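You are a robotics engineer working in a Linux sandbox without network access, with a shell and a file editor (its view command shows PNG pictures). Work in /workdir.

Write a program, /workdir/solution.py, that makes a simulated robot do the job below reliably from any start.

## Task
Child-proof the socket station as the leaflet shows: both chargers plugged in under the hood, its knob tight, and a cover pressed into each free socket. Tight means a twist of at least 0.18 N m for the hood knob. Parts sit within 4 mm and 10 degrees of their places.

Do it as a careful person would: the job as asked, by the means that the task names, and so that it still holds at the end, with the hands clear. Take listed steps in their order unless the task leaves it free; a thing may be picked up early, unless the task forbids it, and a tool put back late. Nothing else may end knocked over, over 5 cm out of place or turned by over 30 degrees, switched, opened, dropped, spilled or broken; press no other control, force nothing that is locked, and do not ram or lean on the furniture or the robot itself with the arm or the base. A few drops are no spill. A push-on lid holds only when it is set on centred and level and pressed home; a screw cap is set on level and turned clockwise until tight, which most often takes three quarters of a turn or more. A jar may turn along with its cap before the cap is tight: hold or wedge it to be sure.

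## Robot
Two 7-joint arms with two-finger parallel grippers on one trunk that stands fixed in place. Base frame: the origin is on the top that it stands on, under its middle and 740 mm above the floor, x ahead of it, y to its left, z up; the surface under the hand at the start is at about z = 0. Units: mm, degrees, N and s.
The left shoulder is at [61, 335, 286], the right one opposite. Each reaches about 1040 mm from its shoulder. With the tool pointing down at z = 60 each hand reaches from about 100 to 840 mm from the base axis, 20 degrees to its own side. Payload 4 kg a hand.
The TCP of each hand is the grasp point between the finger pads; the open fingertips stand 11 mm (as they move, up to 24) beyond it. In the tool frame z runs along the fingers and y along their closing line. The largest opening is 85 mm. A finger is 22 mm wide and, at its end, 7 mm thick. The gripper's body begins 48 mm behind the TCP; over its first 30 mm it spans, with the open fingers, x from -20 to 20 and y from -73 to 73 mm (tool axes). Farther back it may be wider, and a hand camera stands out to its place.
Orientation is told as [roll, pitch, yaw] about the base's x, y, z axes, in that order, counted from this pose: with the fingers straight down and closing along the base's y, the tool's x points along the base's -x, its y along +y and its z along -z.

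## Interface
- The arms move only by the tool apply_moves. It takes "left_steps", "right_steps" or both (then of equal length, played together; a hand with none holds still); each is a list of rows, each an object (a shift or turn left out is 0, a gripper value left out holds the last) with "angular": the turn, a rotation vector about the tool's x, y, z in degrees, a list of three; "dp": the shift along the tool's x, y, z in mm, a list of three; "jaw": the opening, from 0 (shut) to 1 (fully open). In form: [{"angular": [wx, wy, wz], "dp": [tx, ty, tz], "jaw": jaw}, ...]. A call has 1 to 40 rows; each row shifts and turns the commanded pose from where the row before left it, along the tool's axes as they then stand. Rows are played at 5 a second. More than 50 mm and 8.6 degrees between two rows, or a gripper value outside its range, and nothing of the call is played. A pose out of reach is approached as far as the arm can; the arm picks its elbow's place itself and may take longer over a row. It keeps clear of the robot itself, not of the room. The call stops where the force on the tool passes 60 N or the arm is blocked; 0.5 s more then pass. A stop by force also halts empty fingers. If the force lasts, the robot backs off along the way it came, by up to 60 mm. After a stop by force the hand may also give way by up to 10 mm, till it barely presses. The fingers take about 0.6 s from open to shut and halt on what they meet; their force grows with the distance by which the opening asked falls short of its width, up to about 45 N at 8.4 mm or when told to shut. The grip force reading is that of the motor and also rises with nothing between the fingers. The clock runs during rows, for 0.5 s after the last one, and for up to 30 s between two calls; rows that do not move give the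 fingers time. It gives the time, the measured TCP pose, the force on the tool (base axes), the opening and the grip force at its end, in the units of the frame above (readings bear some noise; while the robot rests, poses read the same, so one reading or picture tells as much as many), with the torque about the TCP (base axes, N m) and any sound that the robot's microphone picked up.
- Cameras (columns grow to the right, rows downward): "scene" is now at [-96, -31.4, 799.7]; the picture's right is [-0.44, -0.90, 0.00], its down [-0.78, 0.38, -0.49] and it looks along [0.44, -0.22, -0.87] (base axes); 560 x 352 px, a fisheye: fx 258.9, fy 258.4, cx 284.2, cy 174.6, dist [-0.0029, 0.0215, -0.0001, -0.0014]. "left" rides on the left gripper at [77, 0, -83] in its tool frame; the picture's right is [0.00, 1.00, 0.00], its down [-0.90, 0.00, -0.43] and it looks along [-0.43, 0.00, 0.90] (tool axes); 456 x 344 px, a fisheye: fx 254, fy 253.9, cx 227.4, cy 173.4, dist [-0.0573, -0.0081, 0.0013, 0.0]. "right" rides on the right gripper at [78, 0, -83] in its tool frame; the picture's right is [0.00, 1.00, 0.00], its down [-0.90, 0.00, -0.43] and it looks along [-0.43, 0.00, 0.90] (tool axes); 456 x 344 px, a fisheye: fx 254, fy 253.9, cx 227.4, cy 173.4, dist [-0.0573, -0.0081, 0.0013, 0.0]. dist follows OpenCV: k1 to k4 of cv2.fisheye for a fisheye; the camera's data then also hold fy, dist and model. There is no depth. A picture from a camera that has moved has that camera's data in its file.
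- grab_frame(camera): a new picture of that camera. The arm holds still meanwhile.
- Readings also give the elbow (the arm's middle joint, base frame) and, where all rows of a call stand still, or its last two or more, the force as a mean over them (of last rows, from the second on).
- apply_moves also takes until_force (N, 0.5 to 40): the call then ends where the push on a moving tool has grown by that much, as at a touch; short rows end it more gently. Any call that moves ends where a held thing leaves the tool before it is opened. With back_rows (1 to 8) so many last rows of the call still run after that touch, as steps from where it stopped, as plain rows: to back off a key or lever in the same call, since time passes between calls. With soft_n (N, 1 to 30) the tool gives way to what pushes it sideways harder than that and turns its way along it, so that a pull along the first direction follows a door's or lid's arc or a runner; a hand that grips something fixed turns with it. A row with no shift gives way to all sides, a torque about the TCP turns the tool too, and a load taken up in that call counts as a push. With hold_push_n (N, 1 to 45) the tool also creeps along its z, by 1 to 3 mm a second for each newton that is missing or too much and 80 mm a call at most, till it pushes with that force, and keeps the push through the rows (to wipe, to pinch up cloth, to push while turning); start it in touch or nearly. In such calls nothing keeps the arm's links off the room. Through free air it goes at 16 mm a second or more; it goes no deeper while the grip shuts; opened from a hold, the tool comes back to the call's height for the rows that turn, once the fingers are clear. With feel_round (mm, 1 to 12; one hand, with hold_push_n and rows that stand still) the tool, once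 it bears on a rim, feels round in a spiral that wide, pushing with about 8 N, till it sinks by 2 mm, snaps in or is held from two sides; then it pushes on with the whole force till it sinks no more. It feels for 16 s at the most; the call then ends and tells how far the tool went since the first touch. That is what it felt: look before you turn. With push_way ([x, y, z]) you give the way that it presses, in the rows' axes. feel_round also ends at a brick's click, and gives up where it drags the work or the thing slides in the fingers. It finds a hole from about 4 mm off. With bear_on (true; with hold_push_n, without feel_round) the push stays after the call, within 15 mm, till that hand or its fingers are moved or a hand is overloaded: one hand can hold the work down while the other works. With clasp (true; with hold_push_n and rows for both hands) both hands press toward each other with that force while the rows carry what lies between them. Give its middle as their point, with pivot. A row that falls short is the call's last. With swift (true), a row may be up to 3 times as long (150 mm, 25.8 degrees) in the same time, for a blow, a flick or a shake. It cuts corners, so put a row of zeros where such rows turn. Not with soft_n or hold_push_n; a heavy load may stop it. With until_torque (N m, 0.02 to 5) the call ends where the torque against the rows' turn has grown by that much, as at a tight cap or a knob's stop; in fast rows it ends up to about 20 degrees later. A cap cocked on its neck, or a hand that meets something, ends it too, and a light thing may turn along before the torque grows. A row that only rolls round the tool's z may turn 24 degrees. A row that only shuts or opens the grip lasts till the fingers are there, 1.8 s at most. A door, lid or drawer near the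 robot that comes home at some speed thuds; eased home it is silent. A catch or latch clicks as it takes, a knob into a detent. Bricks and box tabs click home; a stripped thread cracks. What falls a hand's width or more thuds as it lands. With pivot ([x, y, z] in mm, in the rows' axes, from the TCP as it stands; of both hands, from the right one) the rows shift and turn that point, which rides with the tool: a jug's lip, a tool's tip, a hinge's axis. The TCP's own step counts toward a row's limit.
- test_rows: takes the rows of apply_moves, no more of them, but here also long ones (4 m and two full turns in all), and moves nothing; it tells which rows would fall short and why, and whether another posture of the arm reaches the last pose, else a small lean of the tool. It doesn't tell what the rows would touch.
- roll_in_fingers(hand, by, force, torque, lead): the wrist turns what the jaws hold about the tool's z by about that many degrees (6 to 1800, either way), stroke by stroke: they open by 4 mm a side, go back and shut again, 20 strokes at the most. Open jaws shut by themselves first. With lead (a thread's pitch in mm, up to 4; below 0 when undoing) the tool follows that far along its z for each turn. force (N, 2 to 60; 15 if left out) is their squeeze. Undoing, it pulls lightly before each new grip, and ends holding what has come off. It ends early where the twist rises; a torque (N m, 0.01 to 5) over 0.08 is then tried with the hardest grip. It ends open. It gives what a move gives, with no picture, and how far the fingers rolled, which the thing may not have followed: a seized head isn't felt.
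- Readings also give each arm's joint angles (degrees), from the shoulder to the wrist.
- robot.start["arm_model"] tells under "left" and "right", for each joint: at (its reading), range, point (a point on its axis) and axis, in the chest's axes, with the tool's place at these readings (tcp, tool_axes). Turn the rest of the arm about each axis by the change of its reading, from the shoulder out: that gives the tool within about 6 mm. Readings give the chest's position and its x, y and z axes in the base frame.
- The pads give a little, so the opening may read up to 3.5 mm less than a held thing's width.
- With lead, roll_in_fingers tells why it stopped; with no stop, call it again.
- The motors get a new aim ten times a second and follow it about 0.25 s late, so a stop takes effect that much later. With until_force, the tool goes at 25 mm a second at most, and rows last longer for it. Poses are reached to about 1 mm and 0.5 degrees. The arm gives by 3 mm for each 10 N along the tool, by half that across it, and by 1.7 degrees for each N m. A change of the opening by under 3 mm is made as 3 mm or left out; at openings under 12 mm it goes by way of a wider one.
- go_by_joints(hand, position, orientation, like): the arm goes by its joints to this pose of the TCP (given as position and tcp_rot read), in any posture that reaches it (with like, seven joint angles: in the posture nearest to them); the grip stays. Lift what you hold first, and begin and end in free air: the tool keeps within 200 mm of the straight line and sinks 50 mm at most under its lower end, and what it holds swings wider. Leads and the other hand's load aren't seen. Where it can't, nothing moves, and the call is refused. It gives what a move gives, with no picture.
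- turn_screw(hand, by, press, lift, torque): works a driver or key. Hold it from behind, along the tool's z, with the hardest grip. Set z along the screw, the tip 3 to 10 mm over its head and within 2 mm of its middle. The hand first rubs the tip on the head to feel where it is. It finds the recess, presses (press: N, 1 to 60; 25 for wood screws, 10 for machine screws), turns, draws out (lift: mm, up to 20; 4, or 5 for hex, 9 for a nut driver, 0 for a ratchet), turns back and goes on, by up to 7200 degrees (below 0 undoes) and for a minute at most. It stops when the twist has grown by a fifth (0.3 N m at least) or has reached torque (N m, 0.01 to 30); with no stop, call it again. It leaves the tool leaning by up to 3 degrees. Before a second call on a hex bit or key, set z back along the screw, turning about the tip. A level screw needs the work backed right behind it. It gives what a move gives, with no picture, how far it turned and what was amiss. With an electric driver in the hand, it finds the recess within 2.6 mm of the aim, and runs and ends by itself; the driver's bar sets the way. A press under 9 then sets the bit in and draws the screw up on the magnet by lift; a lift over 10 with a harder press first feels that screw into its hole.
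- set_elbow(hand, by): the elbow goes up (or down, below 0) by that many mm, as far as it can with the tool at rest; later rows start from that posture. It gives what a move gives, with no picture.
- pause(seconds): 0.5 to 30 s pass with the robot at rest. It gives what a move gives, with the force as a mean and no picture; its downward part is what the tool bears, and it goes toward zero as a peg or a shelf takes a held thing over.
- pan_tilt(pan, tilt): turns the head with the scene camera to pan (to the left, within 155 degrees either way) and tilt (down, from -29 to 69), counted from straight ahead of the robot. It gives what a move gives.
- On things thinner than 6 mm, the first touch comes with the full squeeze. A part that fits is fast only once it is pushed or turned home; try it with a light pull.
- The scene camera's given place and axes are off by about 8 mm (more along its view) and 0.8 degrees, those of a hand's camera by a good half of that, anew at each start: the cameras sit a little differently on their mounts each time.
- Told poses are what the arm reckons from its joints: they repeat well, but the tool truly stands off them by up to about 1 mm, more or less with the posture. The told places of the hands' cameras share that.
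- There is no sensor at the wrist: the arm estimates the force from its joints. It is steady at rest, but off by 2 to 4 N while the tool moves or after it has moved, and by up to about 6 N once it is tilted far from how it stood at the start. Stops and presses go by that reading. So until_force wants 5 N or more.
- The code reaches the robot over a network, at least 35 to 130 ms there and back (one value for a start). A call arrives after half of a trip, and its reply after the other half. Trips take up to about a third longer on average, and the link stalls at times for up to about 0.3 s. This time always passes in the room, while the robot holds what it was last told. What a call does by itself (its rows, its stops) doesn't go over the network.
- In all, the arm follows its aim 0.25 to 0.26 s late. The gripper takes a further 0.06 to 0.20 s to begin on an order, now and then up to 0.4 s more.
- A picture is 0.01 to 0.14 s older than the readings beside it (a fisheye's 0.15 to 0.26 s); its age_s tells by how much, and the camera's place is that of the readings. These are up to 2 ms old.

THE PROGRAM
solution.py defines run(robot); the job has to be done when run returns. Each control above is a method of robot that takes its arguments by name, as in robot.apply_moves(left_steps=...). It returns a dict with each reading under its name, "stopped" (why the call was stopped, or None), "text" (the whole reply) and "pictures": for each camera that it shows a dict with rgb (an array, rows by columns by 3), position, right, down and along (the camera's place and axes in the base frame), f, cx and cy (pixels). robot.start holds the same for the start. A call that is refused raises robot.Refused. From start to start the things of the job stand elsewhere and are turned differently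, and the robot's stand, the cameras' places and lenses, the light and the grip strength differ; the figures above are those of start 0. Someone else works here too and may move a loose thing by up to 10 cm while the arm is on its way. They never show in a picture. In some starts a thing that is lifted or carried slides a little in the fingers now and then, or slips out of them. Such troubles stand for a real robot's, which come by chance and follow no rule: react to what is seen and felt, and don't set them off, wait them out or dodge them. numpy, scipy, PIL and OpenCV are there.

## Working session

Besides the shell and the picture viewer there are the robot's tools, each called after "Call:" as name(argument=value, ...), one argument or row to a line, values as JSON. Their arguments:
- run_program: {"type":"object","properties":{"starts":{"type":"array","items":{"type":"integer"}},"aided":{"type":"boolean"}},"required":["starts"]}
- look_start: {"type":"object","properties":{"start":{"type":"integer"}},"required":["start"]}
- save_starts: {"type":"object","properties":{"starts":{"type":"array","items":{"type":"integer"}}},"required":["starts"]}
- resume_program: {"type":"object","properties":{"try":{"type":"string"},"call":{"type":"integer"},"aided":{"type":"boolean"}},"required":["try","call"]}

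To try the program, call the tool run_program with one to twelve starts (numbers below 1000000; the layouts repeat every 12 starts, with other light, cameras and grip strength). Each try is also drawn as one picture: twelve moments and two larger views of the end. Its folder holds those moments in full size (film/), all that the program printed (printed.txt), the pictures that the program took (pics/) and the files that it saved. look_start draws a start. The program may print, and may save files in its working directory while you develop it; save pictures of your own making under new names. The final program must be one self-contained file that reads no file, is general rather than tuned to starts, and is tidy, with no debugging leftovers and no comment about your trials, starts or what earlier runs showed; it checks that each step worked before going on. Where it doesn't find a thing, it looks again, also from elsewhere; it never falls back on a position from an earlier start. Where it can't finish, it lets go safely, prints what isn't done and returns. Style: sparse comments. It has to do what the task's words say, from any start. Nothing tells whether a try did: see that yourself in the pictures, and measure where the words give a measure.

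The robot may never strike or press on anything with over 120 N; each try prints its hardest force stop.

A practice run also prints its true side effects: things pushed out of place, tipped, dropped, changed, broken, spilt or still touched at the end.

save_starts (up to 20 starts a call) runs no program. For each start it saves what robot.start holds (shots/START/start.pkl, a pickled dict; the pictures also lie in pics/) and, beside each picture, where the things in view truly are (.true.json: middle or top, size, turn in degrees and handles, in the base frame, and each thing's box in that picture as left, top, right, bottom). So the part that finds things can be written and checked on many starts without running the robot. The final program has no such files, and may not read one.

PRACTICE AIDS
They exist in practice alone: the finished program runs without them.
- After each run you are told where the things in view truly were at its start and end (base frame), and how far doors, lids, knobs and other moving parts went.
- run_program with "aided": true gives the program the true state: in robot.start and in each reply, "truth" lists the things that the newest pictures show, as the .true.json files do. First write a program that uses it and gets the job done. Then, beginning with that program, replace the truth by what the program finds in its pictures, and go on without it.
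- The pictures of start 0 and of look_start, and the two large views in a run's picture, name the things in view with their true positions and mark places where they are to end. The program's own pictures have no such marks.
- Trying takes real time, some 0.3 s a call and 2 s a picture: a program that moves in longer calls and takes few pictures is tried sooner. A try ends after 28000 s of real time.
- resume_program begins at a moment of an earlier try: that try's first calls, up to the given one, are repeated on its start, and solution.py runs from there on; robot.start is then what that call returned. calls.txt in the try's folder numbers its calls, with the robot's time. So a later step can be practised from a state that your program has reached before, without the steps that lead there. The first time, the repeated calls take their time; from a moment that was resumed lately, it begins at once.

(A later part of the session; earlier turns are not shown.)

View /workdir/runs/015_start5/film.png

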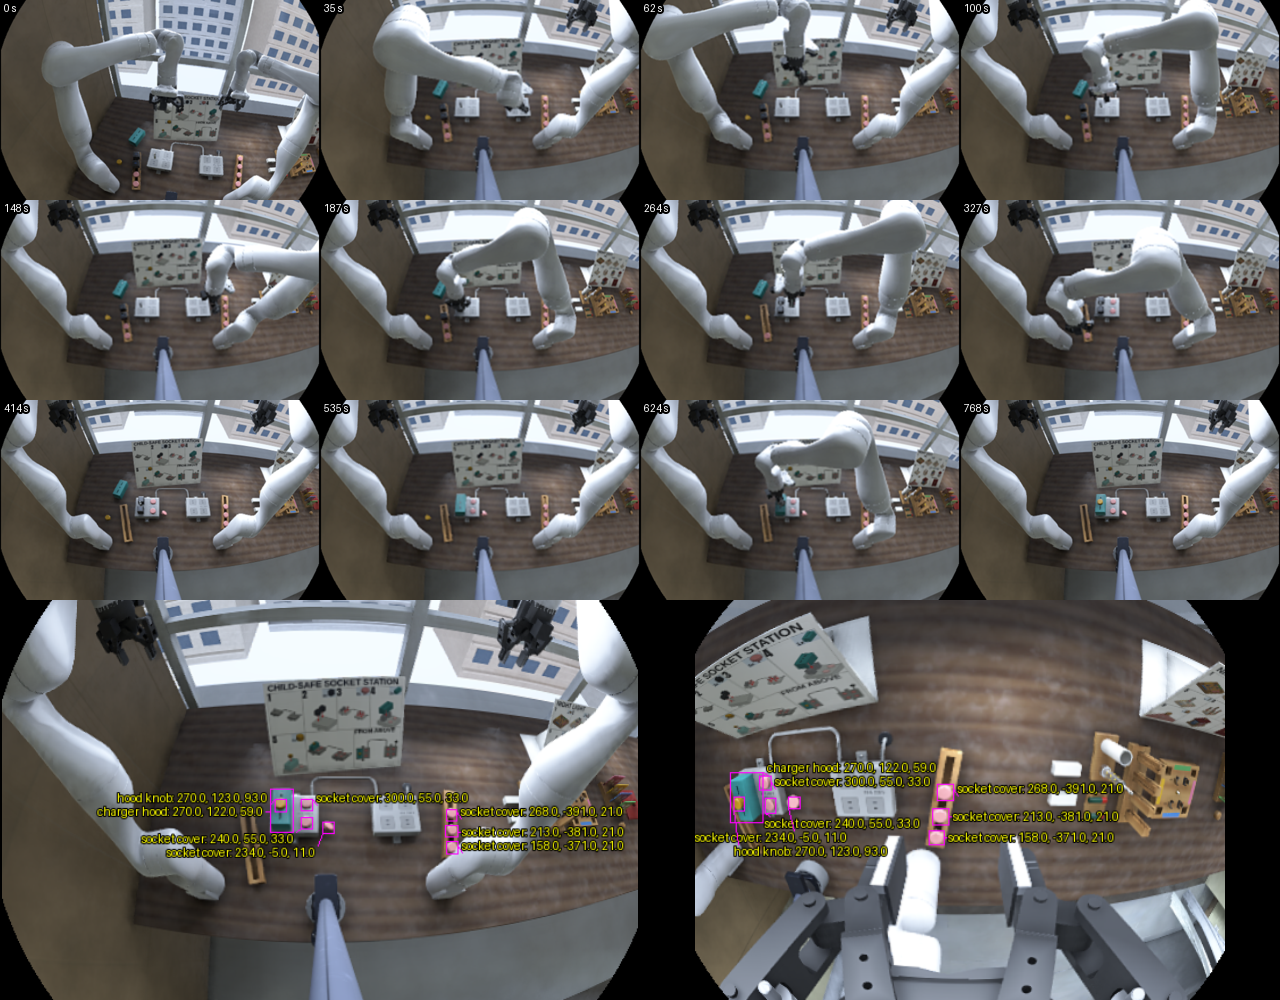

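```bash
cd /workdir && n=$(grep -n "slipped" runs/015_start5/printed.txt | head -1 | cut -d: -f1); sed -n "$((n-22)),$((n+3))p" runs/015_start5/printed.txt | sed -E 's/ +/ /g' | cut -c1-210; echo; n=$(grep -n "probe 0 0 7" runs/015_start3/printed.txt | head -1 | cut -d: -f1); sed -n "$((n-26)),$((n+3))p" runs/015_start3/printed.txt | sed -E 's/ +/ /g' | cut -c1-170; grep sits runs/015_start3/printed.txt;  n=$(grep -n "sits" runs/015_start3/printed.txt | sed -n 7p | cut -d: -f1); sed -n "$((n-16)),$((n))p" runs/015_start3/printed.txt | sed -E 's/ +/ /g' | cut -c1-170
```

```text
#191 317s jaw r [300. 57. 120. -0. -6. -90.] err [-0.1 -0.4 -0.5] [ 0.1 -0.1 -0.1] F [-0. -2. -2.] w 44.8 q [-2. 95. 27.]
 grip [-0. -0.09 26.02 0. -6. 90. ] 9.10189564977227
#192 318s push r [300. 57. 160. -0. -6. -90.] err [ 0.3 0.1 -0.3] [ 0.1 -0.1 -0.1] F [-0. -1. -1.] w 44.8 q [-3. 92. 27.]
#193 324s swing r [ 98. 193. 160. 0. -6. -167.] err [-0.3 0.2 0.4] [ 0.1 0.3 -0.2] F [-0. -1. -0.] w 44.8 q [ 1. 81. -66.]
#194 325s push r [ 98. 193. 118. 0. -6. -167.] err [-0.2 0.3 -0. ] [-0. 0.2 -0.2] F [ 0. -2. -0.] w 44.8 q [ 1. 84. -65.]
#196 look r pic 42
 stand cover [ 97.58 193.13 22. 0. 0. 13.31] 0.74 | mine-true [ 1.6 0.1 -0.5] yaw -77.0 tilt 0
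 rail (np.float32(0.5), array([178.26, 211.6 ]), np.float64(103.3))
 stand knob [208.26 327.91 0. 0. 0. 85.98] 0.39 | mine-true [ 1.3 -1.1 0. ] yaw 170.0 tilt 0
#198 328s push r [ 98. 193. 70. 0. -6. -167.] err [ 0.2 -0.5 -0.3] [0. 0.2 0.1] F [-0. -1. -0.] w 44.8 q [ 0. 86. -65.]
#199 330s push r [ 98. 193. 48. 0. -6. -167.] err [ 0.2 -0.3 -0.1] [0. 0.2 0.1] F [ 0. -1. -1.] w 44.8 q [ 0. 87. -64.]
#201 look r pic 43
 stand cover [ 97.56 193.45 22. 0. 0. 103.31] 0.87 | mine-true [ 1.6 0.4 -0.5] yaw -77.0 tilt 0
#202 332s jaw r [ 98. 193. 48. 0. -6. -167.] err [0.1 0.1 0.2] [0. 0.2 0.1] F [-0. -1. -0.] w 32.5 q [ 0. 87. -64.]
#204 look r pic 44
 in hand [-0.22 0.03 0.17 0.3 -0. 0. ] 0.76 [ 97.6 193.02 22.07 0.3 0.1 103.32] | mine-true [ 1.6 0. -0.4] yaw -77.0 tilt 0
#205 335s push r [ 98. 193. 72. 0. -6. -167.] err [-0.1 -0.1 0.3] [0. 0.2 0.1] F [-0. -2. -1.] w 32.5 q [ 0. 86. -65.]
#206 336s push r [ 98. 193. 108. 0. -6. -167.] err [0. 0.2 0.2] [0. 0.2 0.1] F [ 0. -2. -0.] w 32.5 q [ 0. 84. -65.]
#208 look r pic 45
 in hand [-0.34 0.54 -0.25 0.12 -0. 0. ] 0.79 [ 97.03 192.89 81.35 0.12 0.1 103.32] | mine-true [ 1. -0.1 -0.1] yaw -77.0 tilt 0
#209 341s swing r [ 199. 7. 112. 1. -3. -129.] err [-0.1 -0. -0.1] [ 0.1 -0. 0.2] F [-0. 1. -1.] w 32.5 q [ -1. 115. -17.]
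#210 344s swing r [ 301. -180. 115. -0. -6. -90.] err [-21.6 74.2 -0.7] [ 0.1 1.2 14.7] F [ 0. -2. -1.] w 0.0 q [ -1. 124. 22.] heard: thud stopped (right hand): the held thing left the tool; the commanded pose
Setback: the cover slipped out of the fingers.
#211 345s push r [ 280. -105. 155. 1. -4. -105.] err [ 0.1 -0.2 -0.1] [0. 0. 0.] F [ 1. -2. -0.] w 0.0 q [ -2. 120. 23.]
#212 347s swing r [ 290. -30. 300. 0. 0. -120.] err [-0.1 0.4 0.6] [-0.2 -0.1 -0.3] F [-1. -1. -1.] w 0.0 q [-2. 96. 7.]
#213 350s swing r [ 430. -420. 500. 0. 0. 180.] err [ 0.5 -0.5 0.3] [ 0.1 0. -0. ] F [-0. -0. -1.] w 0.0 q [ 1. 57. 14.]

 rail (np.float32(0.51), array([ 287.78, -362.66]), np.float64(-100.2))
 stand cover [ 254.14 -356. 22. 0. 0. 169.34] 0.98 | mine-true [ 2.1 -1. -0.5] yaw -101.0 tilt 0
 stand cover [ 309.33 -366.49 22. 0. 0. 169.34] 1.0 | mine-true [ 2.3 -0.5 -0.5] yaw -101.0 tilt 0
 stand cover [ 364.14 -376.88 22. 0. 0. 32.78] 0.86 | mine-true [ 2.1 -0.9 -0.5] yaw -101.0 tilt 0
#139 253s push r [ 364. -377. 70. 0. -6. 170.] err [ 0.1 -0.3 -0.1] [-0.2 -0.1 -0. ] F [-0. 0. 1.] w 45.6 q [ 1. 125. -0.]
#140 255s push r [ 364. -377. 48. 0. -6. 170.] err [-0. -0.1 -0. ] [-0.2 0. -0. ] F [1. 1. 1.] w 45.6 q [ 1. 126. -0.]
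#142 look r pic 31
 stand cover [ 364.47 -377.02 22. 0. 0. -100.24] 0.97 | mine-true [ 2.5 -1. -0.5] yaw -101.0 tilt 0
#143 257s jaw r [ 364. -377. 48. 0. -6. 170.] err [ 0.1 -0.2 0.3] [-0.2 0. -0. ] F [1. 1. 1.] w 32.4 q [ 1. 126. -0.]
#145 look r pic 32
 in hand [ 0.51 -0.53 -0.67 -0.48 -0. -0. ] 0.78 [ 363.72 -377.61 21.43 -0.48 -0. -100.25] | mine-true [ 1.7 -0.6 -1.1] yaw -101.0 tilt 0
#146 260s push r [ 364. -377. 72. 0. -6. 170.] err [ 0.5 -0.1 0.3] [-0.2 0. -0. ] F [-1. 1. -0.] w 32.4 q [ 1. 125. -0.]
#147 261s push r [ 364. -377. 108. 0. -6. 170.] err [ 0.5 -0.1 0.6] [-0.2 0. -0. ] F [-1. -0. -1.] w 32.4 q [ 2. 123. -0.]
#149 look r pic 33
 in hand [ 0.49 -0.51 -1.09 0.36 0. 0. ] 0.77 [ 363.85 -377.39 80.91 0.36 0. -100.24] | mine-true [ 1.9 -0.4 -0.6] yaw -101.0 tilt 0
#150 265s swing r [ 332. -161. 112. -0. -6. -140.] err [-0.1 0.3 -0.3] [ 0.2 0. -0. ] F [-0. -1. 0.] w 32.0 q [ -2. 120. 6.]
#151 267s swing r [301. 56. 115. 0. -6. -90.] err [ 0.2 0.2 -0.5] [-0. -0.1 -0. ] F [-0. -1. 0.] w 32.0 q [-1. 95. 27.]
#153 look r pic 34
 in hand [-0.4 0.15 -2.56 1.26 0. 0. ] 0.75 [300.65 55.9 86.44 1.26 -0.1 0.07] | mine-true [0.6 1.9 1.9] yaw -8.0 tilt 0
 face [-0.22 -0.08 0. 0. 0. 0.01] 4
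#154 270s push r [301. 56. 84. 0. -7. -90.] err [-0.2 0.2 -0.4] [ 0.1 -0.1 0.1] F [-1. 0. 0.] w 31.6 q [-1. 96. 26.]
#155 272s push r [301. 56. 67. 0. -7. -90.] err [-0.3 0.2 12.5] [ 0.1 -0.1 0.2] F [-0. 1. 1.] w 32.0 q [-1. 96. 26.] stopped in row 7 (right hand): the force on the tool 
 probe 0 0 0 1.5
#156 273s push r [301. 56. 82. 0. -7. -90.] err [0.1 0.1 0.1] [0. 0.1 0. ] F [1. 1. 0.] w 32.0 q [-1. 96. 26.]
#157 274s push r [301. 56. 82. 0. -7. -83.] err [ 0.1 -0.1 -0.1] [-0. 0.4 -0.1] F [-0. 1. 1.] w 32.0 q [-3. 97. 31.]
#158 276s push r [301. 56. 67. 0. -7. -83.] err [-0.5 1. 4. ] [ 0.1 0.7 -0.2] F [-3. 0. 7.] w 32.0 q [-3. 97. 31.]
 probe 0 0 7 -7.0
#159 278s push r [301. 56. 52. 0. -7. -83.] err [-0.5 1.1 12.2] [-0. 0.6 -0.2] F [-5. -3. 24.] w 32.0 q [-3. 97. 30.] heard: snap
#160 279s push r [301. 56. 64. 0. -7. -83.] err [-0.5 1.1 0. ] [-0. 0.6 -0.2] F [-2. 3. 1.] w 32.0 q [-3. 97. 30.]
#161 280s jaw r [301. 56. 64. 0. -7. -83.] err [ 0.6 -0.6 -0.1] [ 0.1 0.1 -0.2] F [-1. 1. -1.] w 44.9 q [-3. 97. 30.]
   sits [-0.61  0.1  -2.07  0.    0.    0.12] 0.91 | mine-true [ 0.   0.7 -2.6] yaw 180.0 tilt 0
   sits [-0.23 -0.3  -1.56  0.    0.    0.3 ] 0.99 | mine-true [ 0.4  0.5 -2.1] yaw -180.0 tilt 0
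   sits [-0.1  -0.37 -0.55  0.    0.    0.  ] 0.96 | mine-true [ 0.7  0.4 -1.1] yaw -1.0 tilt 0
   sits [ 0.07  0.03 -1.29  0.    0.    0.  ] 0.91 | mine-true [ 0.9  0.7 -1.8] yaw 0.0 tilt 0
   sits [ 0.36 -0.27 -1.22  0.    0.   -0.  ] 0.94 | mine-true [ 1.4  0.2 -1.7] yaw -1.0 tilt 0
   sits [-0.15 -0.45 -0.88  0.    0.   -0.  ] 0.92 | mine-true [ 1.   0.  -1.4] yaw 0.0 tilt 0
   sits [ 0.11 -0.   -0.35  0.    0.   -0.  ] 0.82 | mine-true [-0.5  0.1 -0.9] yaw -180.0 tilt 2
   sits [ 0.19  0.05  2.04  0.    0.   -0.  ] 0.79 | mine-true [-0.2  0.2 -2.5] yaw 180.0 tilt 3
   sits [ 1.03 -0.03  0.26  0.    0.    0.33] 0.97 | mine-true [0.4 0.2 0.3] yaw -90.0 tilt 0
   sits [-0.04 -0.06 -2.75  0.    0.    0.  ] 0.91 | mine-true [ 0.6  0.6 -2.8] yaw 97.0 tilt 0
#273 432s push l [ 198. -344. 107. 0. 0. 169.] err [-0.1 0.3 -0.2] [ 0.2 -0. -0.1] F [-0. 0. -0.] w 32.4 q [ 1. 36. -67.]
#275 look l pic 57
 in hand [ 0.09 -0.39 -0.39 -0.11 -0. 0. ] 0.74 [ 196.65 -343.7 81.51 -0.11 -0. -101.29] | mine-true [-0.3 0.3 -1. ] yaw -101.0 tilt 0
#276 438s swing l [ 239. -180. 114. -0. 0. 90.] err [ 0.2 0.7 -0.4] [-0. 0.1 0.1] F [-0. -1. -0.] w 32.4 q [-2. 83. 18.]
#278 look l pic 58
 in hand [ 0.66 0.15 0.09 -0.29 -0. 0. ] 0.76 [ 238.88 -179.63 88.79 -0.19 -0. -179.89] | mine-true [-1.1 0.4 0.3] yaw -179.0 tilt 0
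 face [-0.05 0.25 0. 0. 0. -0. ] 4
#279 440s push l [ 240. -180. 80. -0. 0. 90.] err [0.2 0. 0.2] [-0. 0.2 0. ] F [-1. -1. 2.] w 32.4 q [-2. 85. 18.]
#280 443s push l [ 240. -180. 63. -0. 0. 90.] err [-0.1 -0.3 6.2] [-0. 0.1 0. ] F [-2. 4. 12.] w 32.4 q [-2. 85. 18.]
 probe 0 0 0 -4.8
#281 445s push l [ 240. -180. 48. -0. 0. 90.] err [-0. -0.4 15.5] [-0.1 0.2 0.1] F [-3. 11. 28.] w 32.4 q [-2. 85. 18.]
#282 446s push l [ 240. -180. 44. -0. 0. 90.] err [-0. -0.6 15.4] [-0. 0.4 0.1] F [-2. 10. 30.] w 32.4 q [-2. 86. 18.] heard: snap
#283 447s push l [ 240. -180. 59. -0. 0. 90.] err [-0. -0.6 0. ] [-0. 0.4 0.1] F [ 1. -2. 4.] w 32.4 q [-2. 86. 18.]
#284 448s jaw l [ 240. -180. 59. -0. 0. 90.] err [ 0.1 -0.2 -0.7] [-0. -0.1 0.1] F [-0. 0. 1.] w 45.2 q [-2. 85. 18.]
#285 450s push l [ 240. -180. 119. -0. 0. 90.] err [-0.4 0. -0.5] [-0. -0.1 0.1] F [ 1. -1. -1.] w 45.2 q [-2. 82. 18.]
#287 look l pic 59
 sits [ 0.11 -0. -0.35 0. 0. -0. ] 0.82 | mine-true [-0.5 0.1 -0.9] yaw -180.0 tilt 2
```

Call:
run_program(
  starts=[7,8,9,10,11,12,13,14,15,16,17,18],
  aided=true,
)

```text
start 7: the program ran to its end; ended at 747 s after 365 calls; force stops 0; side effects: none; picture: runs/016_start7/film.png
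truly, at the start (base frame, mm): charger hood middle [313.0, 322.0, 25.0], turned -115.0 degrees; wall charger middle [301.0, 227.0, 34.0], turned -80.0 degrees; wall charger middle [246.0, 218.0, 34.0], turned -80.0 degrees; socket cover middle [191.0, 208.0, 21.0], turned -80.0 degrees; socket cover middle [136.0, 199.0, 21.0], turned -80.0 degrees; socket cover middle [330.0, -341.0, 21.0], turned -56.0 degrees; socket cover middle [283.0, -372.0, 21.0], turned -56.0 degrees; socket cover middle [236.0, -403.0, 21.0], turned -56.0 degrees; socket cover middle [190.0, -434.0, 21.0], turned -56.0 degrees; hood knob middle [186.0, 333.0, 9.0], turned 145.0 degrees; socket leaflet middle [578.0, -64.0, 133.0], turned -106.0 degrees; plug rail middle [260.0, -388.0, 11.0], turned -56.0 degrees; plug rail middle [219.0, 213.0, 11.0], turned -80.0 degrees
truly, at the end (base frame, mm): charger hood middle [270.0, 123.0, 59.0], turned -90.0 degrees; wall charger middle [240.0, 123.0, 46.0], turned -180.0 degrees; wall charger middle [300.0, 123.0, 46.0], turned 180.0 degrees; socket cover middle [300.0, 55.0, 33.0], turned 0.0 degrees; socket cover middle [240.0, 55.0, 33.0], turned 1.0 degrees; socket cover middle [300.0, -180.0, 33.0], turned 0.0 degrees; socket cover middle [300.0, -240.0, 33.0], turned -1.0 degrees; socket cover middle [240.0, -180.0, 33.0], turned -1.0 degrees; socket cover middle [240.0, -240.0, 33.0], turned 1.0 degrees; hood knob middle [270.0, 123.0, 93.0], turned 101.0 degrees
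332.3   -1.22  -0.     0.04 164.77] | mine-true [ 0.   0.3 -1.2] yaw 146.0 tilt 0
#348 539s push r [187. 332.  52.   0.   0. 165.] err [-0.2 -0.   0.5] [-0.2 -0.2 -0.1] F [ 1. -0. -2.] w 29.6 q [  1.  45. -94.]
#349 540s push r [187. 332.  88.   0.   0. 165.] err [-0.2  0.1  0. ] [-0.3 -0.2 -0.1] F [ 0. -0. -2.] w 29.6 q [  1.  43. -94.]
#351 look r pic 74
   in hand [ 0.72 -0.09 -0.59 -0.    0.06  0.  ] 0.74 [185.85 332.67  59.51  -0.     0.06 164.77] | mine-true [-0.2 -0.3 -0.5] yaw 146.0 tilt 0
#352 544s swing r [270. 123. 149.   0.  -0. 120.] err [-0.3 -0.6  0.1] [ 0.2 -0.1 -0. ] F [ 0.  1. -2.] w 29.6 q [   1.   90. -124.]
#354 look r pic 75
   in hand [ 0.71  0.23 -1.55 -0.    0.08  0.  ] 0.83 [268.48 123.16 119.15  -0.2    0.08 120.07] | mine-true [-0.6  0.2 -1.8] yaw 101.0 tilt 0
   face [ 0. -0.  0.  0.  0. -0.] 0
#355 547s push r [270. 122. 131.   0.  -0. 120.] err [ 0.   0.1 -0.3] [ 0.1  0.1 -0.1] F [ 0. -0. -0.] w 29.6 q [   1.   91. -124.]
#356 550s push r [270. 122. 114.   0.  -0. 120.] err [0.2 0.2 4.8] [ 0.1  0.1 -0.1] F [0. 0. 0.] w 29.6 q [   1.   92. -124.] stopped in row 13 (right hand): the force on the tool changed by as much as was asked; the commanded pose now lies on the row's line, as far along as the tool got
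   knob height 4.7568924345522845
#357 608s roll r [270. 122. 114.   0.  -0. 120.] err [-0.2  0.3  2.9] [ 0.7 -0.3  0.3] F [ 1. -1. -0.] w 44.5 q [  14.   93. -116.] fingers rolled: 720.0 strokes: 5
#358 667s roll r [270. 122. 114.   0.  -0. 120.] err [-0.2  0.6  1.1] [ 0.6 -0.   0.9] F [ 1. -0. -1.] w 44.5 q [  19.   93. -113.] fingers rolled: 720.0 strokes: 5
#359 735s roll r [270. 122. 114.   0.  -0. 120.] err [ 0.5  0.2 -0.9] [  0.6   0.1 -57.6] F [-0. -0. -2.] w 44.5 q [  4.  93. -64.] fingers rolled: 685.0 strokes: 6 stopped: the twist at the wrist rose to the torque asked for
#360 736s jaw r [271. 122. 113.  -1.   0. 178.] err [ 0.   0.  -0.1] [0. 0. 0.] F [-0. -0. -2.] w 44.5 q [  4.  93. -64.]
#361 737s push r [271. 122. 173.  -1.   0. 178.] err [-0.1  0.3  0.1] [0. 0. 0.] F [-0.  0. -2.] w 44.5 q [  4.  88. -65.]
#363 look r pic 76
   sits [ 0.09 -0.49 -2.13  0.    0.   -0.  ] 0.88 | mine-true [-0.4 -0.7 -2.1] yaw 101.0 tilt 0
#364 743s swing r [ 290.  -30.  300.    0.    0. -120.] err [-0.4  0.  -0.1] [-0.   0.2  0.2] F [ 0.  0. -2.] w 44.5 q [-2. 96.  7.]
#365 747s swing r [ 430. -420.  500.    0.    0.  180.] err [ 0.  -0.2 -0.1] [0.1 0.1 0.3] F [ 1.  1. -2.] w 44.5 q [ 3. 57. 14.]
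The station is child-proofed.

start 8: the program ran to its end; ended at 769 s after 377 calls; force stops 0; side effects: none; picture: runs/016_start8/film.png
truly, at the start (base frame, mm): charger hood middle [346.0, 322.0, 25.0], turned -98.0 degrees; wall charger middle [329.0, 241.0, 34.0], turned -89.0 degrees; wall charger middle [273.0, 239.0, 34.0], turned -89.0 degrees; socket cover middle [217.0, 238.0, 21.0], turned -89.0 degrees; socket cover middle [161.0, 236.0, 21.0], turned -89.0 degrees; socket cover middle [323.0, -339.0, 21.0], turned -98.0 degrees; socket cover middle [268.0, -331.0, 21.0], turned -98.0 degrees; socket cover middle [212.0, -324.0, 21.0], turned -98.0 degrees; socket cover middle [157.0, -316.0, 21.0], turned -98.0 degrees; hood knob middle [212.0, 340.0, 9.0], turned 164.0 degrees; socket leaflet middle [565.0, -39.0, 133.0], turned -95.0 degrees; plug rail middle [245.0, 238.0, 11.0], turned -89.0 degrees; plug rail middle [240.0, -327.0, 11.0], turned -98.0 degrees
truly, at the end (base frame, mm): charger hood middle [270.0, 123.0, 59.0], turned -91.0 degrees; wall charger middle [300.0, 123.0, 46.0], turned -1.0 degrees; wall charger middle [240.0, 123.0, 46.0], turned -180.0 degrees; socket cover middle [240.0, 55.0, 33.0], turned 0.0 degrees; socket cover middle [300.0, 55.0, 33.0], turned 0.0 degrees; socket cover middle [300.0, -180.0, 33.0], turned 0.0 degrees; socket cover middle [240.0, -240.0, 37.0], turned -180.0 degrees; socket cover middle [240.0, -180.0, 37.0], turned 180.0 degrees; socket cover middle [300.0, -240.0, 37.0], turned -180.0 degrees; hood knob middle [270.0, 123.0, 93.0], turned 136.0 degrees
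.     0.09 150.23] | mine-true [-1.7  0.  -1.4] yaw 164.0 tilt 0
#360 562s push r [212. 339.  52.   0.   0. 150.] err [-0.2 -0.1 -0.5] [-0.1  0.  -0.2] F [ 1. -2. -2.] w 29.1 q [   1.   41. -106.]
#361 564s push r [212. 339.  88.   0.   0. 150.] err [-0.1  0.5 -0.1] [-0.1  0.  -0.2] F [ 1. -2. -1.] w 29.1 q [   1.   38. -106.]
#363 look r pic 76
   in hand [ 0.76  0.71 -1.35 -0.    0.09  0.  ] 0.81 [210.5  339.31  58.45  -0.     0.09 150.23] | mine-true [-1.5  0.3 -1.5] yaw 164.0 tilt 0
#364 568s swing r [269. 123. 149.   0.   0. 120.] err [-0.4 -0.4 -0. ] [-0.1  0.  -0. ] F [-0. -0. -1.] w 29.1 q [   1.   89. -124.]
#366 look r pic 77
   in hand [ 0.01  0.7  -1.4  -0.    0.17  0.  ] 0.77 [267.91 122.46 119.3    0.1    0.17 120.23] | mine-true [-1.1 -0.5 -1.7] yaw 134.0 tilt 0
   face [ 0.  0.  0.  0.  0. -0.] 0
#367 570s push r [270. 123. 130.   0.  -0. 120.] err [-0.2  0.3 -0.5] [-0.1  0.2 -0.1] F [-0. -2. -1.] w 29.1 q [   1.   90. -124.]
#368 574s push r [270. 123. 113.   0.  -0. 120.] err [ 0.2 -0.   4.7] [-0.1  0.2 -0. ] F [ 0. -2. -0.] w 29.1 q [   1.   91. -124.] stopped in row 13 (right hand): the force on the tool changed by as much as was asked; the commanded pose now lies on the row's line, as far along as the tool got
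   knob height 4.700718261796226
#369 631s roll r [270. 123. 113.   0.  -0. 120.] err [0.1 0.2 3.4] [-0.3 -0.5  0.2] F [ 0. -1. -1.] w 44.0 q [  13.   92. -115.] fingers rolled: 720.0 strokes: 5
#370 690s roll r [270. 123. 113.   0.  -0. 120.] err [ 0.2 -0.   1.3] [ 0.2 -1.  -0.2] F [-0. -2. -1.] w 44.0 q [  20.   93. -110.] fingers rolled: 720.0 strokes: 5
#371 757s roll r [270. 123. 113.   0.  -0. 120.] err [ 1.  -0.5  0.4] [  0.8  -1.3 -61.4] F [ 0. -1. -2.] w 44.5 q [  4.  93. -58.] fingers rolled: 682.0 strokes: 6 stopped: the twist at the wrist rose to the torque asked for
#372 758s jaw r [ 271.  122.  114.   -1.   -1. -178.] err [0. 0. 0.] [0. 0. 0.] F [ 0. -1. -2.] w 44.5 q [  4.  93. -58.]
#373 760s push r [ 271.  122.  174.   -1.   -1. -178.] err [-0.2  0.2  0. ] [0. 0. 0.] F [ 0. -1. -1.] w 44.5 q [  4.  88. -59.]
#375 look r pic 78
   sits [-0.13 -0.63 -2.06  0.    0.   -0.  ] 0.92 | mine-true [-1.1 -0.8 -2.1] yaw 136.0 tilt 0
#376 765s swing r [ 290.  -30.  300.    0.    0. -120.] err [ 0.1 -0.3  0.5] [ 0.   0.1 -0.2] F [ 0. -0. -1.] w 44.5 q [-2. 96.  8.]
#377 769s swing r [ 430. -420.  500.    0.    0.  180.] err [ 0.3 -0.2  0.1] [ 0.1 -0.2  0. ] F [ 1. -1. -1.] w 44.5 q [ 0. 57. 14.]
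The station is child-proofed.

start 9: the program ran to its end; ended at 632 s after 393 calls; force stops 0; side effects: none; picture: runs/016_start9/film.png
truly, at the start (base frame, mm): charger hood middle [343.0, 327.0, 25.0], turned -101.0 degrees; wall charger middle [399.0, 190.0, 34.0], turned -102.0 degrees; wall charger middle [344.0, 202.0, 34.0], turned -102.0 degrees; socket cover middle [290.0, 213.0, 21.0], turned -102.0 degrees; socket cover middle [235.0, 225.0, 21.0], turned -102.0 degrees; socket cover middle [386.0, -421.0, 21.0], turned -110.0 degrees; socket cover middle [334.0, -401.0, 21.0], turned -110.0 degrees; socket cover middle [281.0, -382.0, 21.0], turned -110.0 degrees; socket cover middle [229.0, -362.0, 21.0], turned -110.0 degrees; hood knob middle [139.0, 263.0, 9.0], turned -172.0 degrees; socket leaflet middle [559.0, -126.0, 133.0], turned -88.0 degrees; plug rail middle [317.0, 207.0, 11.0], turned -102.0 degrees; plug rail middle [307.0, -391.0, 11.0], turned -110.0 degrees
truly, at the end (base frame, mm): charger hood middle [270.0, 123.0, 59.0], turned -90.0 degrees; wall charger middle [300.0, 123.0, 46.0], turned -179.0 degrees; wall charger middle [240.0, 123.0, 46.0], turned -1.0 degrees; socket cover middle [240.0, -240.0, 33.0], turned 180.0 degrees; socket cover middle [240.0, 55.0, 33.0], turned 0.0 degrees; socket cover middle [300.0, -180.0, 33.0], turned 1.0 degrees; socket cover middle [300.0, 55.0, 33.0], turned 0.0 degrees; socket cover middle [300.0, -240.0, 33.0], turned 1.0 degrees; socket cover middle [240.0, -180.0, 33.0], turned 0.0 degrees; hood knob middle [139.0, 263.0, 9.0], turned -172.0 degrees
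] yaw -90.0 tilt 0
   stand knob [139.1  261.45   0.     0.     0.    14.68] 0.96 | mine-true [ 0.1 -1.5  0. ] yaw -172.0 tilt 0
   loose [('knob', [139.0, 261.0])]
   plan knob [139.1  261.45] [270.19 122.24] [1001. 1000.]
Setback: a knob is out of reach.
#372 591s push r [154. 207. 200.   0.  25. -75.] err [0.1 0.4 0.3] [-0.1  0.1  0.1] F [ 2. -0.  1.] w 84.8 q [  0. 102.  50.]
#373 594s swing r [ 290.  -30.  300.    0.    0. -120.] err [0.6 0.1 0.5] [-0.1 -0.   0.2] F [-1. -0.  1.] w 84.8 q [ 1. 96.  8.]
#374 597s swing r [ 430. -420.  500.    0.    0.  180.] err [-0.5 -0.5  0. ] [0.1 0.1 0.2] F [-0. -0.  2.] w 84.8 q [ 3. 57. 14.]
#378 603s swing r [ 290.  -30.  300.    0.    0. -120.] err [-0.5  0.6  0.3] [ 0.1  0.1 -0. ] F [ 0. -1.  1.] w 84.8 q [-2. 96.  7.]
#379 606s swing r [155. 207. 160.   0.  25. -75.] err [-0.6  0.4 -0.5] [-0.1 -0.2  0.2] F [ 1. -1.  3.] w 84.8 q [ -2. 104.  53.]
#381 look r pic 79
   stand hood [253.69 107.45   0.     0.     0.   169.14] 0.34 | mine-true [-16.3 -15.5 -34. ] yaw -90.0 tilt 0
   stand knob [139.29 261.31   0.     0.     0.    14.53] 0.98 | mine-true [ 0.3 -1.7  0. ] yaw -172.0 tilt 0
   loose [('knob', [139.0, 261.0])]
   plan knob [139.29 261.31] [270.19 122.24] [1001. 1000.]
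Setback: a knob is out of reach.
#382 608s push r [155. 207. 200.   0.  25. -75.] err [0.5 0.3 0.3] [-0.1 -0.1  0.2] F [-1. -2.  2.] w 84.8 q [ -0. 101.  49.]
#383 611s swing r [ 290.  -30.  300.    0.    0. -120.] err [ 0.4 -0.1  0.6] [ 0.1  0.1 -0. ] F [-0.  1.  2.] w 84.8 q [ 1. 96.  8.]
#384 615s swing r [ 430. -420.  500.    0.    0.  180.] err [-0.1  0.2  0.3] [ 0.3 -0.1  0.2] F [ 0. -0.  1.] w 84.8 q [ 3. 57. 14.]
#388 621s swing r [ 290.  -30.  300.    0.    0. -120.] err [-0.1  0.1  0.3] [-0.2 -0.   0.2] F [ 0. -2.  2.] w 84.8 q [-2. 96.  7.]
#389 624s swing r [155. 207. 160.   0.  25. -75.] err [-0.   0.5  0.4] [ 0.2 -0.1  0.3] F [-0. -0.  3.] w 84.8 q [ -2. 104.  53.]
#391 look r pic 81
   stand hood [237.99 108.59   0.     0.     0.   176.38] 0.43 | mine-true [-32.  -14.4 -34. ] yaw -90.0 tilt 0
   stand knob [139.17 261.58   0.     0.     0.   149.49] 0.96 | mine-true [ 0.2 -1.4  0. ] yaw -172.0 tilt 0
   loose [('knob', [139.0, 262.0])]
#392 628s swing r [ 290.  -30.  300.    0.    0. -120.] err [0.3 0.5 0.2] [-0.2  0.1  0.1] F [-0. -1.  1.] w 84.8 q [ 3. 96.  8.]
#393 632s swing r [ 430. -420.  500.    0.    0.  180.] err [-0.1 -0.2  0.7] [ 0.   0.1 -0. ] F [ 0. -1.  2.] w 84.8 q [ 0. 57. 14.]
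The station is child-proofed.

start 10: the program ran to its end; ended at 259 s after 148 calls; force stops 0; side effects: bar charger1 is still touched; picture: runs/016_start10/film.png
truly, at the start (base frame, mm): charger hood middle [323.0, 338.0, 25.0], turned -73.0 degrees; wall charger middle [315.0, 238.0, 34.0], turned -85.0 degrees; wall charger middle [259.0, 233.0, 34.0], turned -85.0 degrees; socket cover middle [204.0, 229.0, 21.0], turned -85.0 degrees; socket cover middle [148.0, 225.0, 21.0], turned -85.0 degrees; socket cover middle [397.0, -366.0, 21.0], turned -89.0 degrees; socket cover middle [341.0, -367.0, 21.0], turned -89.0 degrees; socket cover middle [285.0, -368.0, 21.0], turned -89.0 degrees; socket cover middle [229.0, -368.0, 21.0], turned -89.0 degrees; hood knob middle [216.0, 321.0, 9.0], turned 176.0 degrees; socket leaflet middle [576.0, -62.0, 133.0], turned -85.0 degrees; plug rail middle [232.0, 231.0, 11.0], turned -85.0 degrees; plug rail middle [313.0, -367.0, 11.0], turned -89.0 degrees
truly, at the end (base frame, mm): charger hood middle [323.0, 338.0, 25.0], turned -73.0 degrees; wall charger middle [239.0, 122.0, 81.0], turned 177.0 degrees; wall charger middle [259.0, 233.0, 34.0], turned -85.0 degrees; socket cover middle [204.0, 229.0, 21.0], turned -85.0 degrees; socket cover middle [148.0, 225.0, 21.0], turned -85.0 degrees; socket cover middle [397.0, -366.0, 21.0], turned -89.0 degrees; socket cover middle [341.0, -367.0, 21.0], turned -89.0 degrees; socket cover middle [285.0, -368.0, 21.0], turned -89.0 degrees; socket cover middle [229.0, -368.0, 21.0], turned -89.0 degrees; hood knob middle [216.0, 321.0, 9.0], turned 176.0 degrees; plug rail middle [232.0, 231.0, 11.0], turned -85.0 degrees; socket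 leaflet middle [576.0, -62.0, 133.0], turned -85.0 degrees
42. 123.  88.   0.  -1. 177.] err [-0.3 -0.6 -0.4] [-0.2 -0.1 -0.2] F [-3.  1. -3.] w 34.0 q [  1.  95. -69.]
#137 246s push r [242. 123.  74.   0.  -1. 177.] err [-1.3 -0.9  8.1] [ 0.3  0.1 -0.5] F [-1. -0. -1.] w 34.0 q [  1.  96. -69.] stopped in row 7 (right hand): the force on the tool changed by as much as was asked; the commanded pose now lies on the row's line, as far along as the tool got
   probe 1.5 1.3 0 -2.9
#138 247s push r [241. 122.  85.  -0.  -0. 178.] err [ 1.3 -0.2  0.2] [-0.1 -0.  -0. ] F [ 0.  0. -2.] w 34.0 q [  1.  96. -69.]
#139 248s push r [242. 120.  86.   0.  -1. 177.] err [ 0.9  0.7 -0.1] [-0.3  0.2  0. ] F [-1.  2. -4.] w 34.0 q [  1.  95. -70.]
#140 249s push r [242. 120.  74.   0.  -1. 177.] err [ 1.   0.8 11. ] [-0.3  0.1  0.1] F [-1.  1. -4.] w 34.0 q [  1.  95. -70.] stopped in row 5 (right hand): the force on the tool changed by as much as was asked; the commanded pose now lies on the row's line, as far along as the tool got
   probe 1.5 -1.3 0 -0.0
#141 250s push r [243. 121.  88.   0.  -0. 177.] err [ 0.  -0.9 -0.3] [-0.   0.1  0. ] F [-1.  2. -4.] w 34.0 q [  1.  95. -70.]
#142 252s push r [239. 123.  88.   0.  -1. 177.] err [-0.2 -0.3 -0.3] [0.2 0.1 0. ] F [-1. -0. -2.] w 34.0 q [  1.  96. -70.]
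#143 253s push r [239. 123.  74.   0.  -1. 177.] err [ 0.1 -0.2 11.1] [0.3 0.1 0. ] F [-2.  0. -3.] w 34.0 q [  1.  96. -70.] stopped in row 6 (right hand): the force on the tool changed by as much as was asked; the commanded pose now lies on the row's line, as far along as the tool got
   probe -1.5 1.3 0 0.1
#144 254s push r [239. 123.  88.  -0.  -0. 177.] err [-0.3 -0.4 -0.2] [-0.1  0.  -0. ] F [-2. -0. -4.] w 34.0 q [  1.  96. -70.]
#145 255s push r [239. 121.  88.   0.  -1. 177.] err [0.2 0.2 0. ] [-0.3 -0.4  0.1] F [-3. -1. -2.] w 34.0 q [  1.  95. -70.]
#146 257s push r [239. 121.  74.   0.  -1. 177.] err [ 0.2  0.1 10.8] [-0.3 -0.4  0.1] F [-2. -0. -1.] w 34.0 q [  1.  96. -70.] stopped in row 6 (right hand): the force on the tool changed by as much as was asked; the commanded pose now lies on the row's line, as far along as the tool got
   probe -1.5 -1.3 0 -0.2
#147 258s push r [239. 121.  88.   0.  -1. 177.] err [-0.2 -0.1  0.1] [0. 0. 0.] F [-2. -0. -2.] w 34.0 q [  1.  96. -70.]
#148 259s push r [241. 122. 105.   0.  -1. 177.] err [-0.8 -0.6  0.4] [0.2 0.1 0. ] F [-2.  1. -4.] w 34.0 q [  1.  95. -70.]
Setback: the charger's blades did not find the slots.
Not finished: the charger's blades did not find the slots.

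start 11: the program ran to its end; ended at 569 s after 357 calls; force stops 0; side effects: bar knob is still touched; picture: runs/016_start11/film.png
truly, at the start (base frame, mm): charger hood middle [305.0, 355.0, 25.0], turned -96.0 degrees; wall charger middle [376.0, 238.0, 34.0], turned -91.0 degrees; wall charger middle [320.0, 239.0, 34.0], turned -91.0 degrees; socket cover middle [264.0, 239.0, 21.0], turned -91.0 degrees; socket cover middle [208.0, 240.0, 21.0], turned -91.0 degrees; socket cover middle [328.0, -365.0, 21.0], turned -105.0 degrees; socket cover middle [274.0, -350.0, 21.0], turned -105.0 degrees; socket cover middle [220.0, -335.0, 21.0], turned -105.0 degrees; socket cover middle [166.0, -320.0, 21.0], turned -105.0 degrees; hood knob middle [178.0, 324.0, 9.0], turned 155.0 degrees; plug rail middle [292.0, 239.0, 11.0], turned -91.0 degrees; socket leaflet middle [556.0, 9.0, 133.0], turned -96.0 degrees; plug rail middle [247.0, -342.0, 11.0], turned -105.0 degrees
truly, at the end (base frame, mm): charger hood middle [270.0, 122.0, 59.0], turned -90.0 degrees; wall charger middle [300.0, 123.0, 46.0], turned -180.0 degrees; wall charger middle [240.0, 123.0, 46.0], turned 180.0 degrees; socket cover middle [300.0, -180.0, 33.0], turned -1.0 degrees; socket cover middle [300.0, 55.0, 33.0], turned 0.0 degrees; socket cover middle [240.0, 55.0, 33.0], turned 1.0 degrees; socket cover middle [240.0, -240.0, 33.0], turned 180.0 degrees; socket cover middle [300.0, -240.0, 33.0], turned 180.0 degrees; socket cover middle [240.0, -180.0, 33.0], turned 180.0 degrees; hood knob middle [178.0, 325.0, 69.0], turned 155.0 degrees; plug rail middle [292.0, 239.0, 11.0], turned -91.0 degrees
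 0.   -6. -180.] err [0.1 0.3 0. ] [0. 0. 0.] F [0. 1. 0.] w 70.0 q [ -2. 123. -38.]
#337 look l pic 70
   sits [ 1.71 -0.26  1.05  0.    0.    0.33] 0.96 | mine-true [2.2 0.9 1.1] yaw -90.0 tilt 0
   plan knob [180.11 323.27] [270.34 124.56] [15.06  3.73]
#338 542s swing l [290.  30. 300.   0.   0. 120.] err [ 0.4 -0.2  0.1] [ 0.   0.  -0.1] F [ 0. -0.  1.] w 70.0 q [-1. 96.  7.]
#339 546s swing l [430. 420. 500.   0.   0. 180.] err [0.1 0.  0.3] [ 0.1 -0.1 -0.2] F [ 1. -0.  0.] w 70.0 q [ 2. 57. 14.]
#340 549s swing r [ 290.  -30.  300.    0.    0. -120.] err [-0.6  0.5  0. ] [-0.   0.1  0. ] F [ 1. -1.  0.] w 44.8 q [-3. 96.  7.]
#341 550s jaw r [ 290.  -30.  300.    0.    0. -120.] err [-0.2  0.1  0. ] [-0.   0.1  0.1] F [ 1. -1.  0.] w 44.8 q [-3. 96.  7.]
   grip [-1.99  0.   28.9   0.   -6.    0.  ] 2.72589662347402
#342 554s swing r [ 236.  147.  199.   -2.   -2. -153.] err [-0.2  0.4  0.2] [-0.3 -0.1 -0.2] F [-1. -1. -1.] w 44.8 q [ -0.  82. -39.]
#343 556s swing r [182. 323.  99.   0.  -6. 175.] err [-0.4  0.  -0.5] [-0.2  0.2 -0.3] F [ 0. -0. -1.] w 44.8 q [  1.  45. -80.]
#345 look r pic 71
   stand hood [245.34 130.51   0.     0.     0.     7.8 ] 0.17 | mine-true [-24.7   8.5 -34. ] yaw -90.0 tilt 0
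   stand knob [177.93 325.56   0.     0.     0.   174.8 ] 0.87 | mine-true [-0.1  1.6  0. ] yaw 155.0 tilt 0
#347 559s push r [180. 325.  54.   0.  -6. 175.] err [-0.7  0.3 -0.2] [-0.1  0.2  0.2] F [-0.  1. -1.] w 44.8 q [  1.  47. -80.]
#348 561s push r [180. 325.  29.   0.  -6. 175.] err [-0.6 -0.3 -0.3] [-0.1  0.2  0.2] F [1. 1. 1.] w 44.8 q [  1.  48. -80.]
#350 look r pic 72
   stand knob [177.68 325.87   0.     0.     0.   174.86] 0.75 | mine-true [-0.3  1.9  0. ] yaw 155.0 tilt 0
#351 564s jaw r [180. 325.  29.   0.  -6. 175.] err [-0.5 -0.2  0.1] [-0.1  0.2  0.2] F [1. 1. 1.] w 29.5 q [  1.  48. -80.]
#353 look r pic 73
   in hand [ 1.09 -0.61 -1.36  0.    0.19  0.  ] 0.82 [176.6  326.02  -1.36   0.     0.19 174.86] | mine-true [-1.4  1.  -1.4] yaw 155.0 tilt 0
#354 567s push r [180. 325.  53.   0.  -6. 175.] err [-0.8 -0.2  0.3] [-0.1  0.2  0.2] F [-1. -0. -1.] w 29.5 q [  1.  48. -80.]
#355 568s push r [180. 325.  89.   0.  -6. 175.] err [-0.  -0.2 -0.3] [-0.1  0.2  0.2] F [ 0.  0. -1.] w 29.5 q [  1.  45. -80.]
#357 look r pic 74
   in hand [ 1.17 -0.8  -1.43  0.    0.25  0.  ] 0.87 [177.03 326.42  58.57   0.     0.25 174.86] | mine-true [-1.   1.4 -1.4] yaw 155.0 tilt 0
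Setback: there is no free way.
Not finished: there is no free way.

start 12: the program ran to its end; ended at 1027 s after 572 calls; force stops 0; side effects: none; picture: runs/016_start12/film.png
truly, at the start (base frame, mm): charger hood middle [371.0, 318.0, 25.0], turned -106.0 degrees; wall charger middle [343.0, 223.0, 34.0], turned -82.0 degrees; wall charger middle [287.0, 215.0, 34.0], turned -82.0 degrees; socket cover middle [232.0, 208.0, 21.0], turned -82.0 degrees; socket cover middle [176.0, 200.0, 21.0], turned -82.0 degrees; socket cover middle [306.0, -402.0, 21.0], turned -123.0 degrees; socket cover middle [259.0, -372.0, 21.0], turned -123.0 degrees; socket cover middle [212.0, -341.0, 21.0], turned -123.0 degrees; socket cover middle [165.0, -310.0, 21.0], turned -123.0 degrees; hood knob middle [77.0, 180.0, 9.0], turned 156.0 degrees; socket leaflet middle [557.0, -97.0, 133.0], turned -85.0 degrees; plug rail middle [260.0, 212.0, 11.0], turned -82.0 degrees; plug rail middle [236.0, -356.0, 11.0], turned -123.0 degrees
truly, at the end (base frame, mm): charger hood middle [271.0, 123.0, 59.0], turned -90.0 degrees; wall charger middle [301.0, 123.0, 46.0], turned 0.0 degrees; wall charger middle [240.0, 123.0, 46.0], turned 180.0 degrees; socket cover middle [300.0, -180.0, 33.0], turned 0.0 degrees; socket cover middle [240.0, 61.0, 43.0], turned 0.0 degrees; socket cover middle [300.0, 55.0, 33.0], turned 0.0 degrees; socket cover middle [240.0, -240.0, 37.0], turned 180.0 degrees; socket cover middle [300.0, -240.0, 33.0], turned 0.0 degrees; socket cover middle [240.0, -186.0, 43.0], turned 180.0 degrees; hood knob middle [270.0, 123.0, 93.0], turned -87.0 degrees
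] F [-1. -1.  0.] w 29.6 q [   1.   92. -132.]
#555 825s push r [ 63. 183.  88.   0.   0. 136.] err [-0.2 -0.4  0.8] [-0.1 -0.2 -0. ] F [-0. -0. -1.] w 29.6 q [   2.   90. -132.]
#557 look r pic 81
   in hand [ 1.3   0.49 -2.12 -0.08  0.08  0.  ] 0.79 [ 62.96 183.47  57.88  -0.08   0.08  90.89] | mine-true [-0.1  0.5 -2.1] yaw 153.0 tilt 0
#558 827s push r [ 63. 183. 130.   0.   0. 136.] err [-0.1  0.1  0.7] [-0.1 -0.1 -0. ] F [ 0. -0. -0.] w 29.6 q [   2.   88. -132.]
#559 835s swing r [ 270.  123.  149.    0.   -0. -105.] err [0.1 0.3 0.2] [ 0.1 -0.   0. ] F [ 0.  0. -0.] w 29.6 q [-2. 89.  9.]
#561 look r pic 82
   in hand [ 0.77  1.54 -0.66 -0.08  0.08  0.  ] 0.88 [ 270.73  122.04  120.54   -0.08    0.08 -150.11] | mine-true [ 0.7 -1.  -2.5] yaw -90.0 tilt 0
   face [ 0. -0.  0.  0.  0.  0.] 0
#562 838s push r [ 270.  125.  130.    0.   -0. -105.] err [0.4 0.3 0.4] [0.  0.1 0. ] F [-0. -2.  1.] w 29.6 q [-2. 90.  8.]
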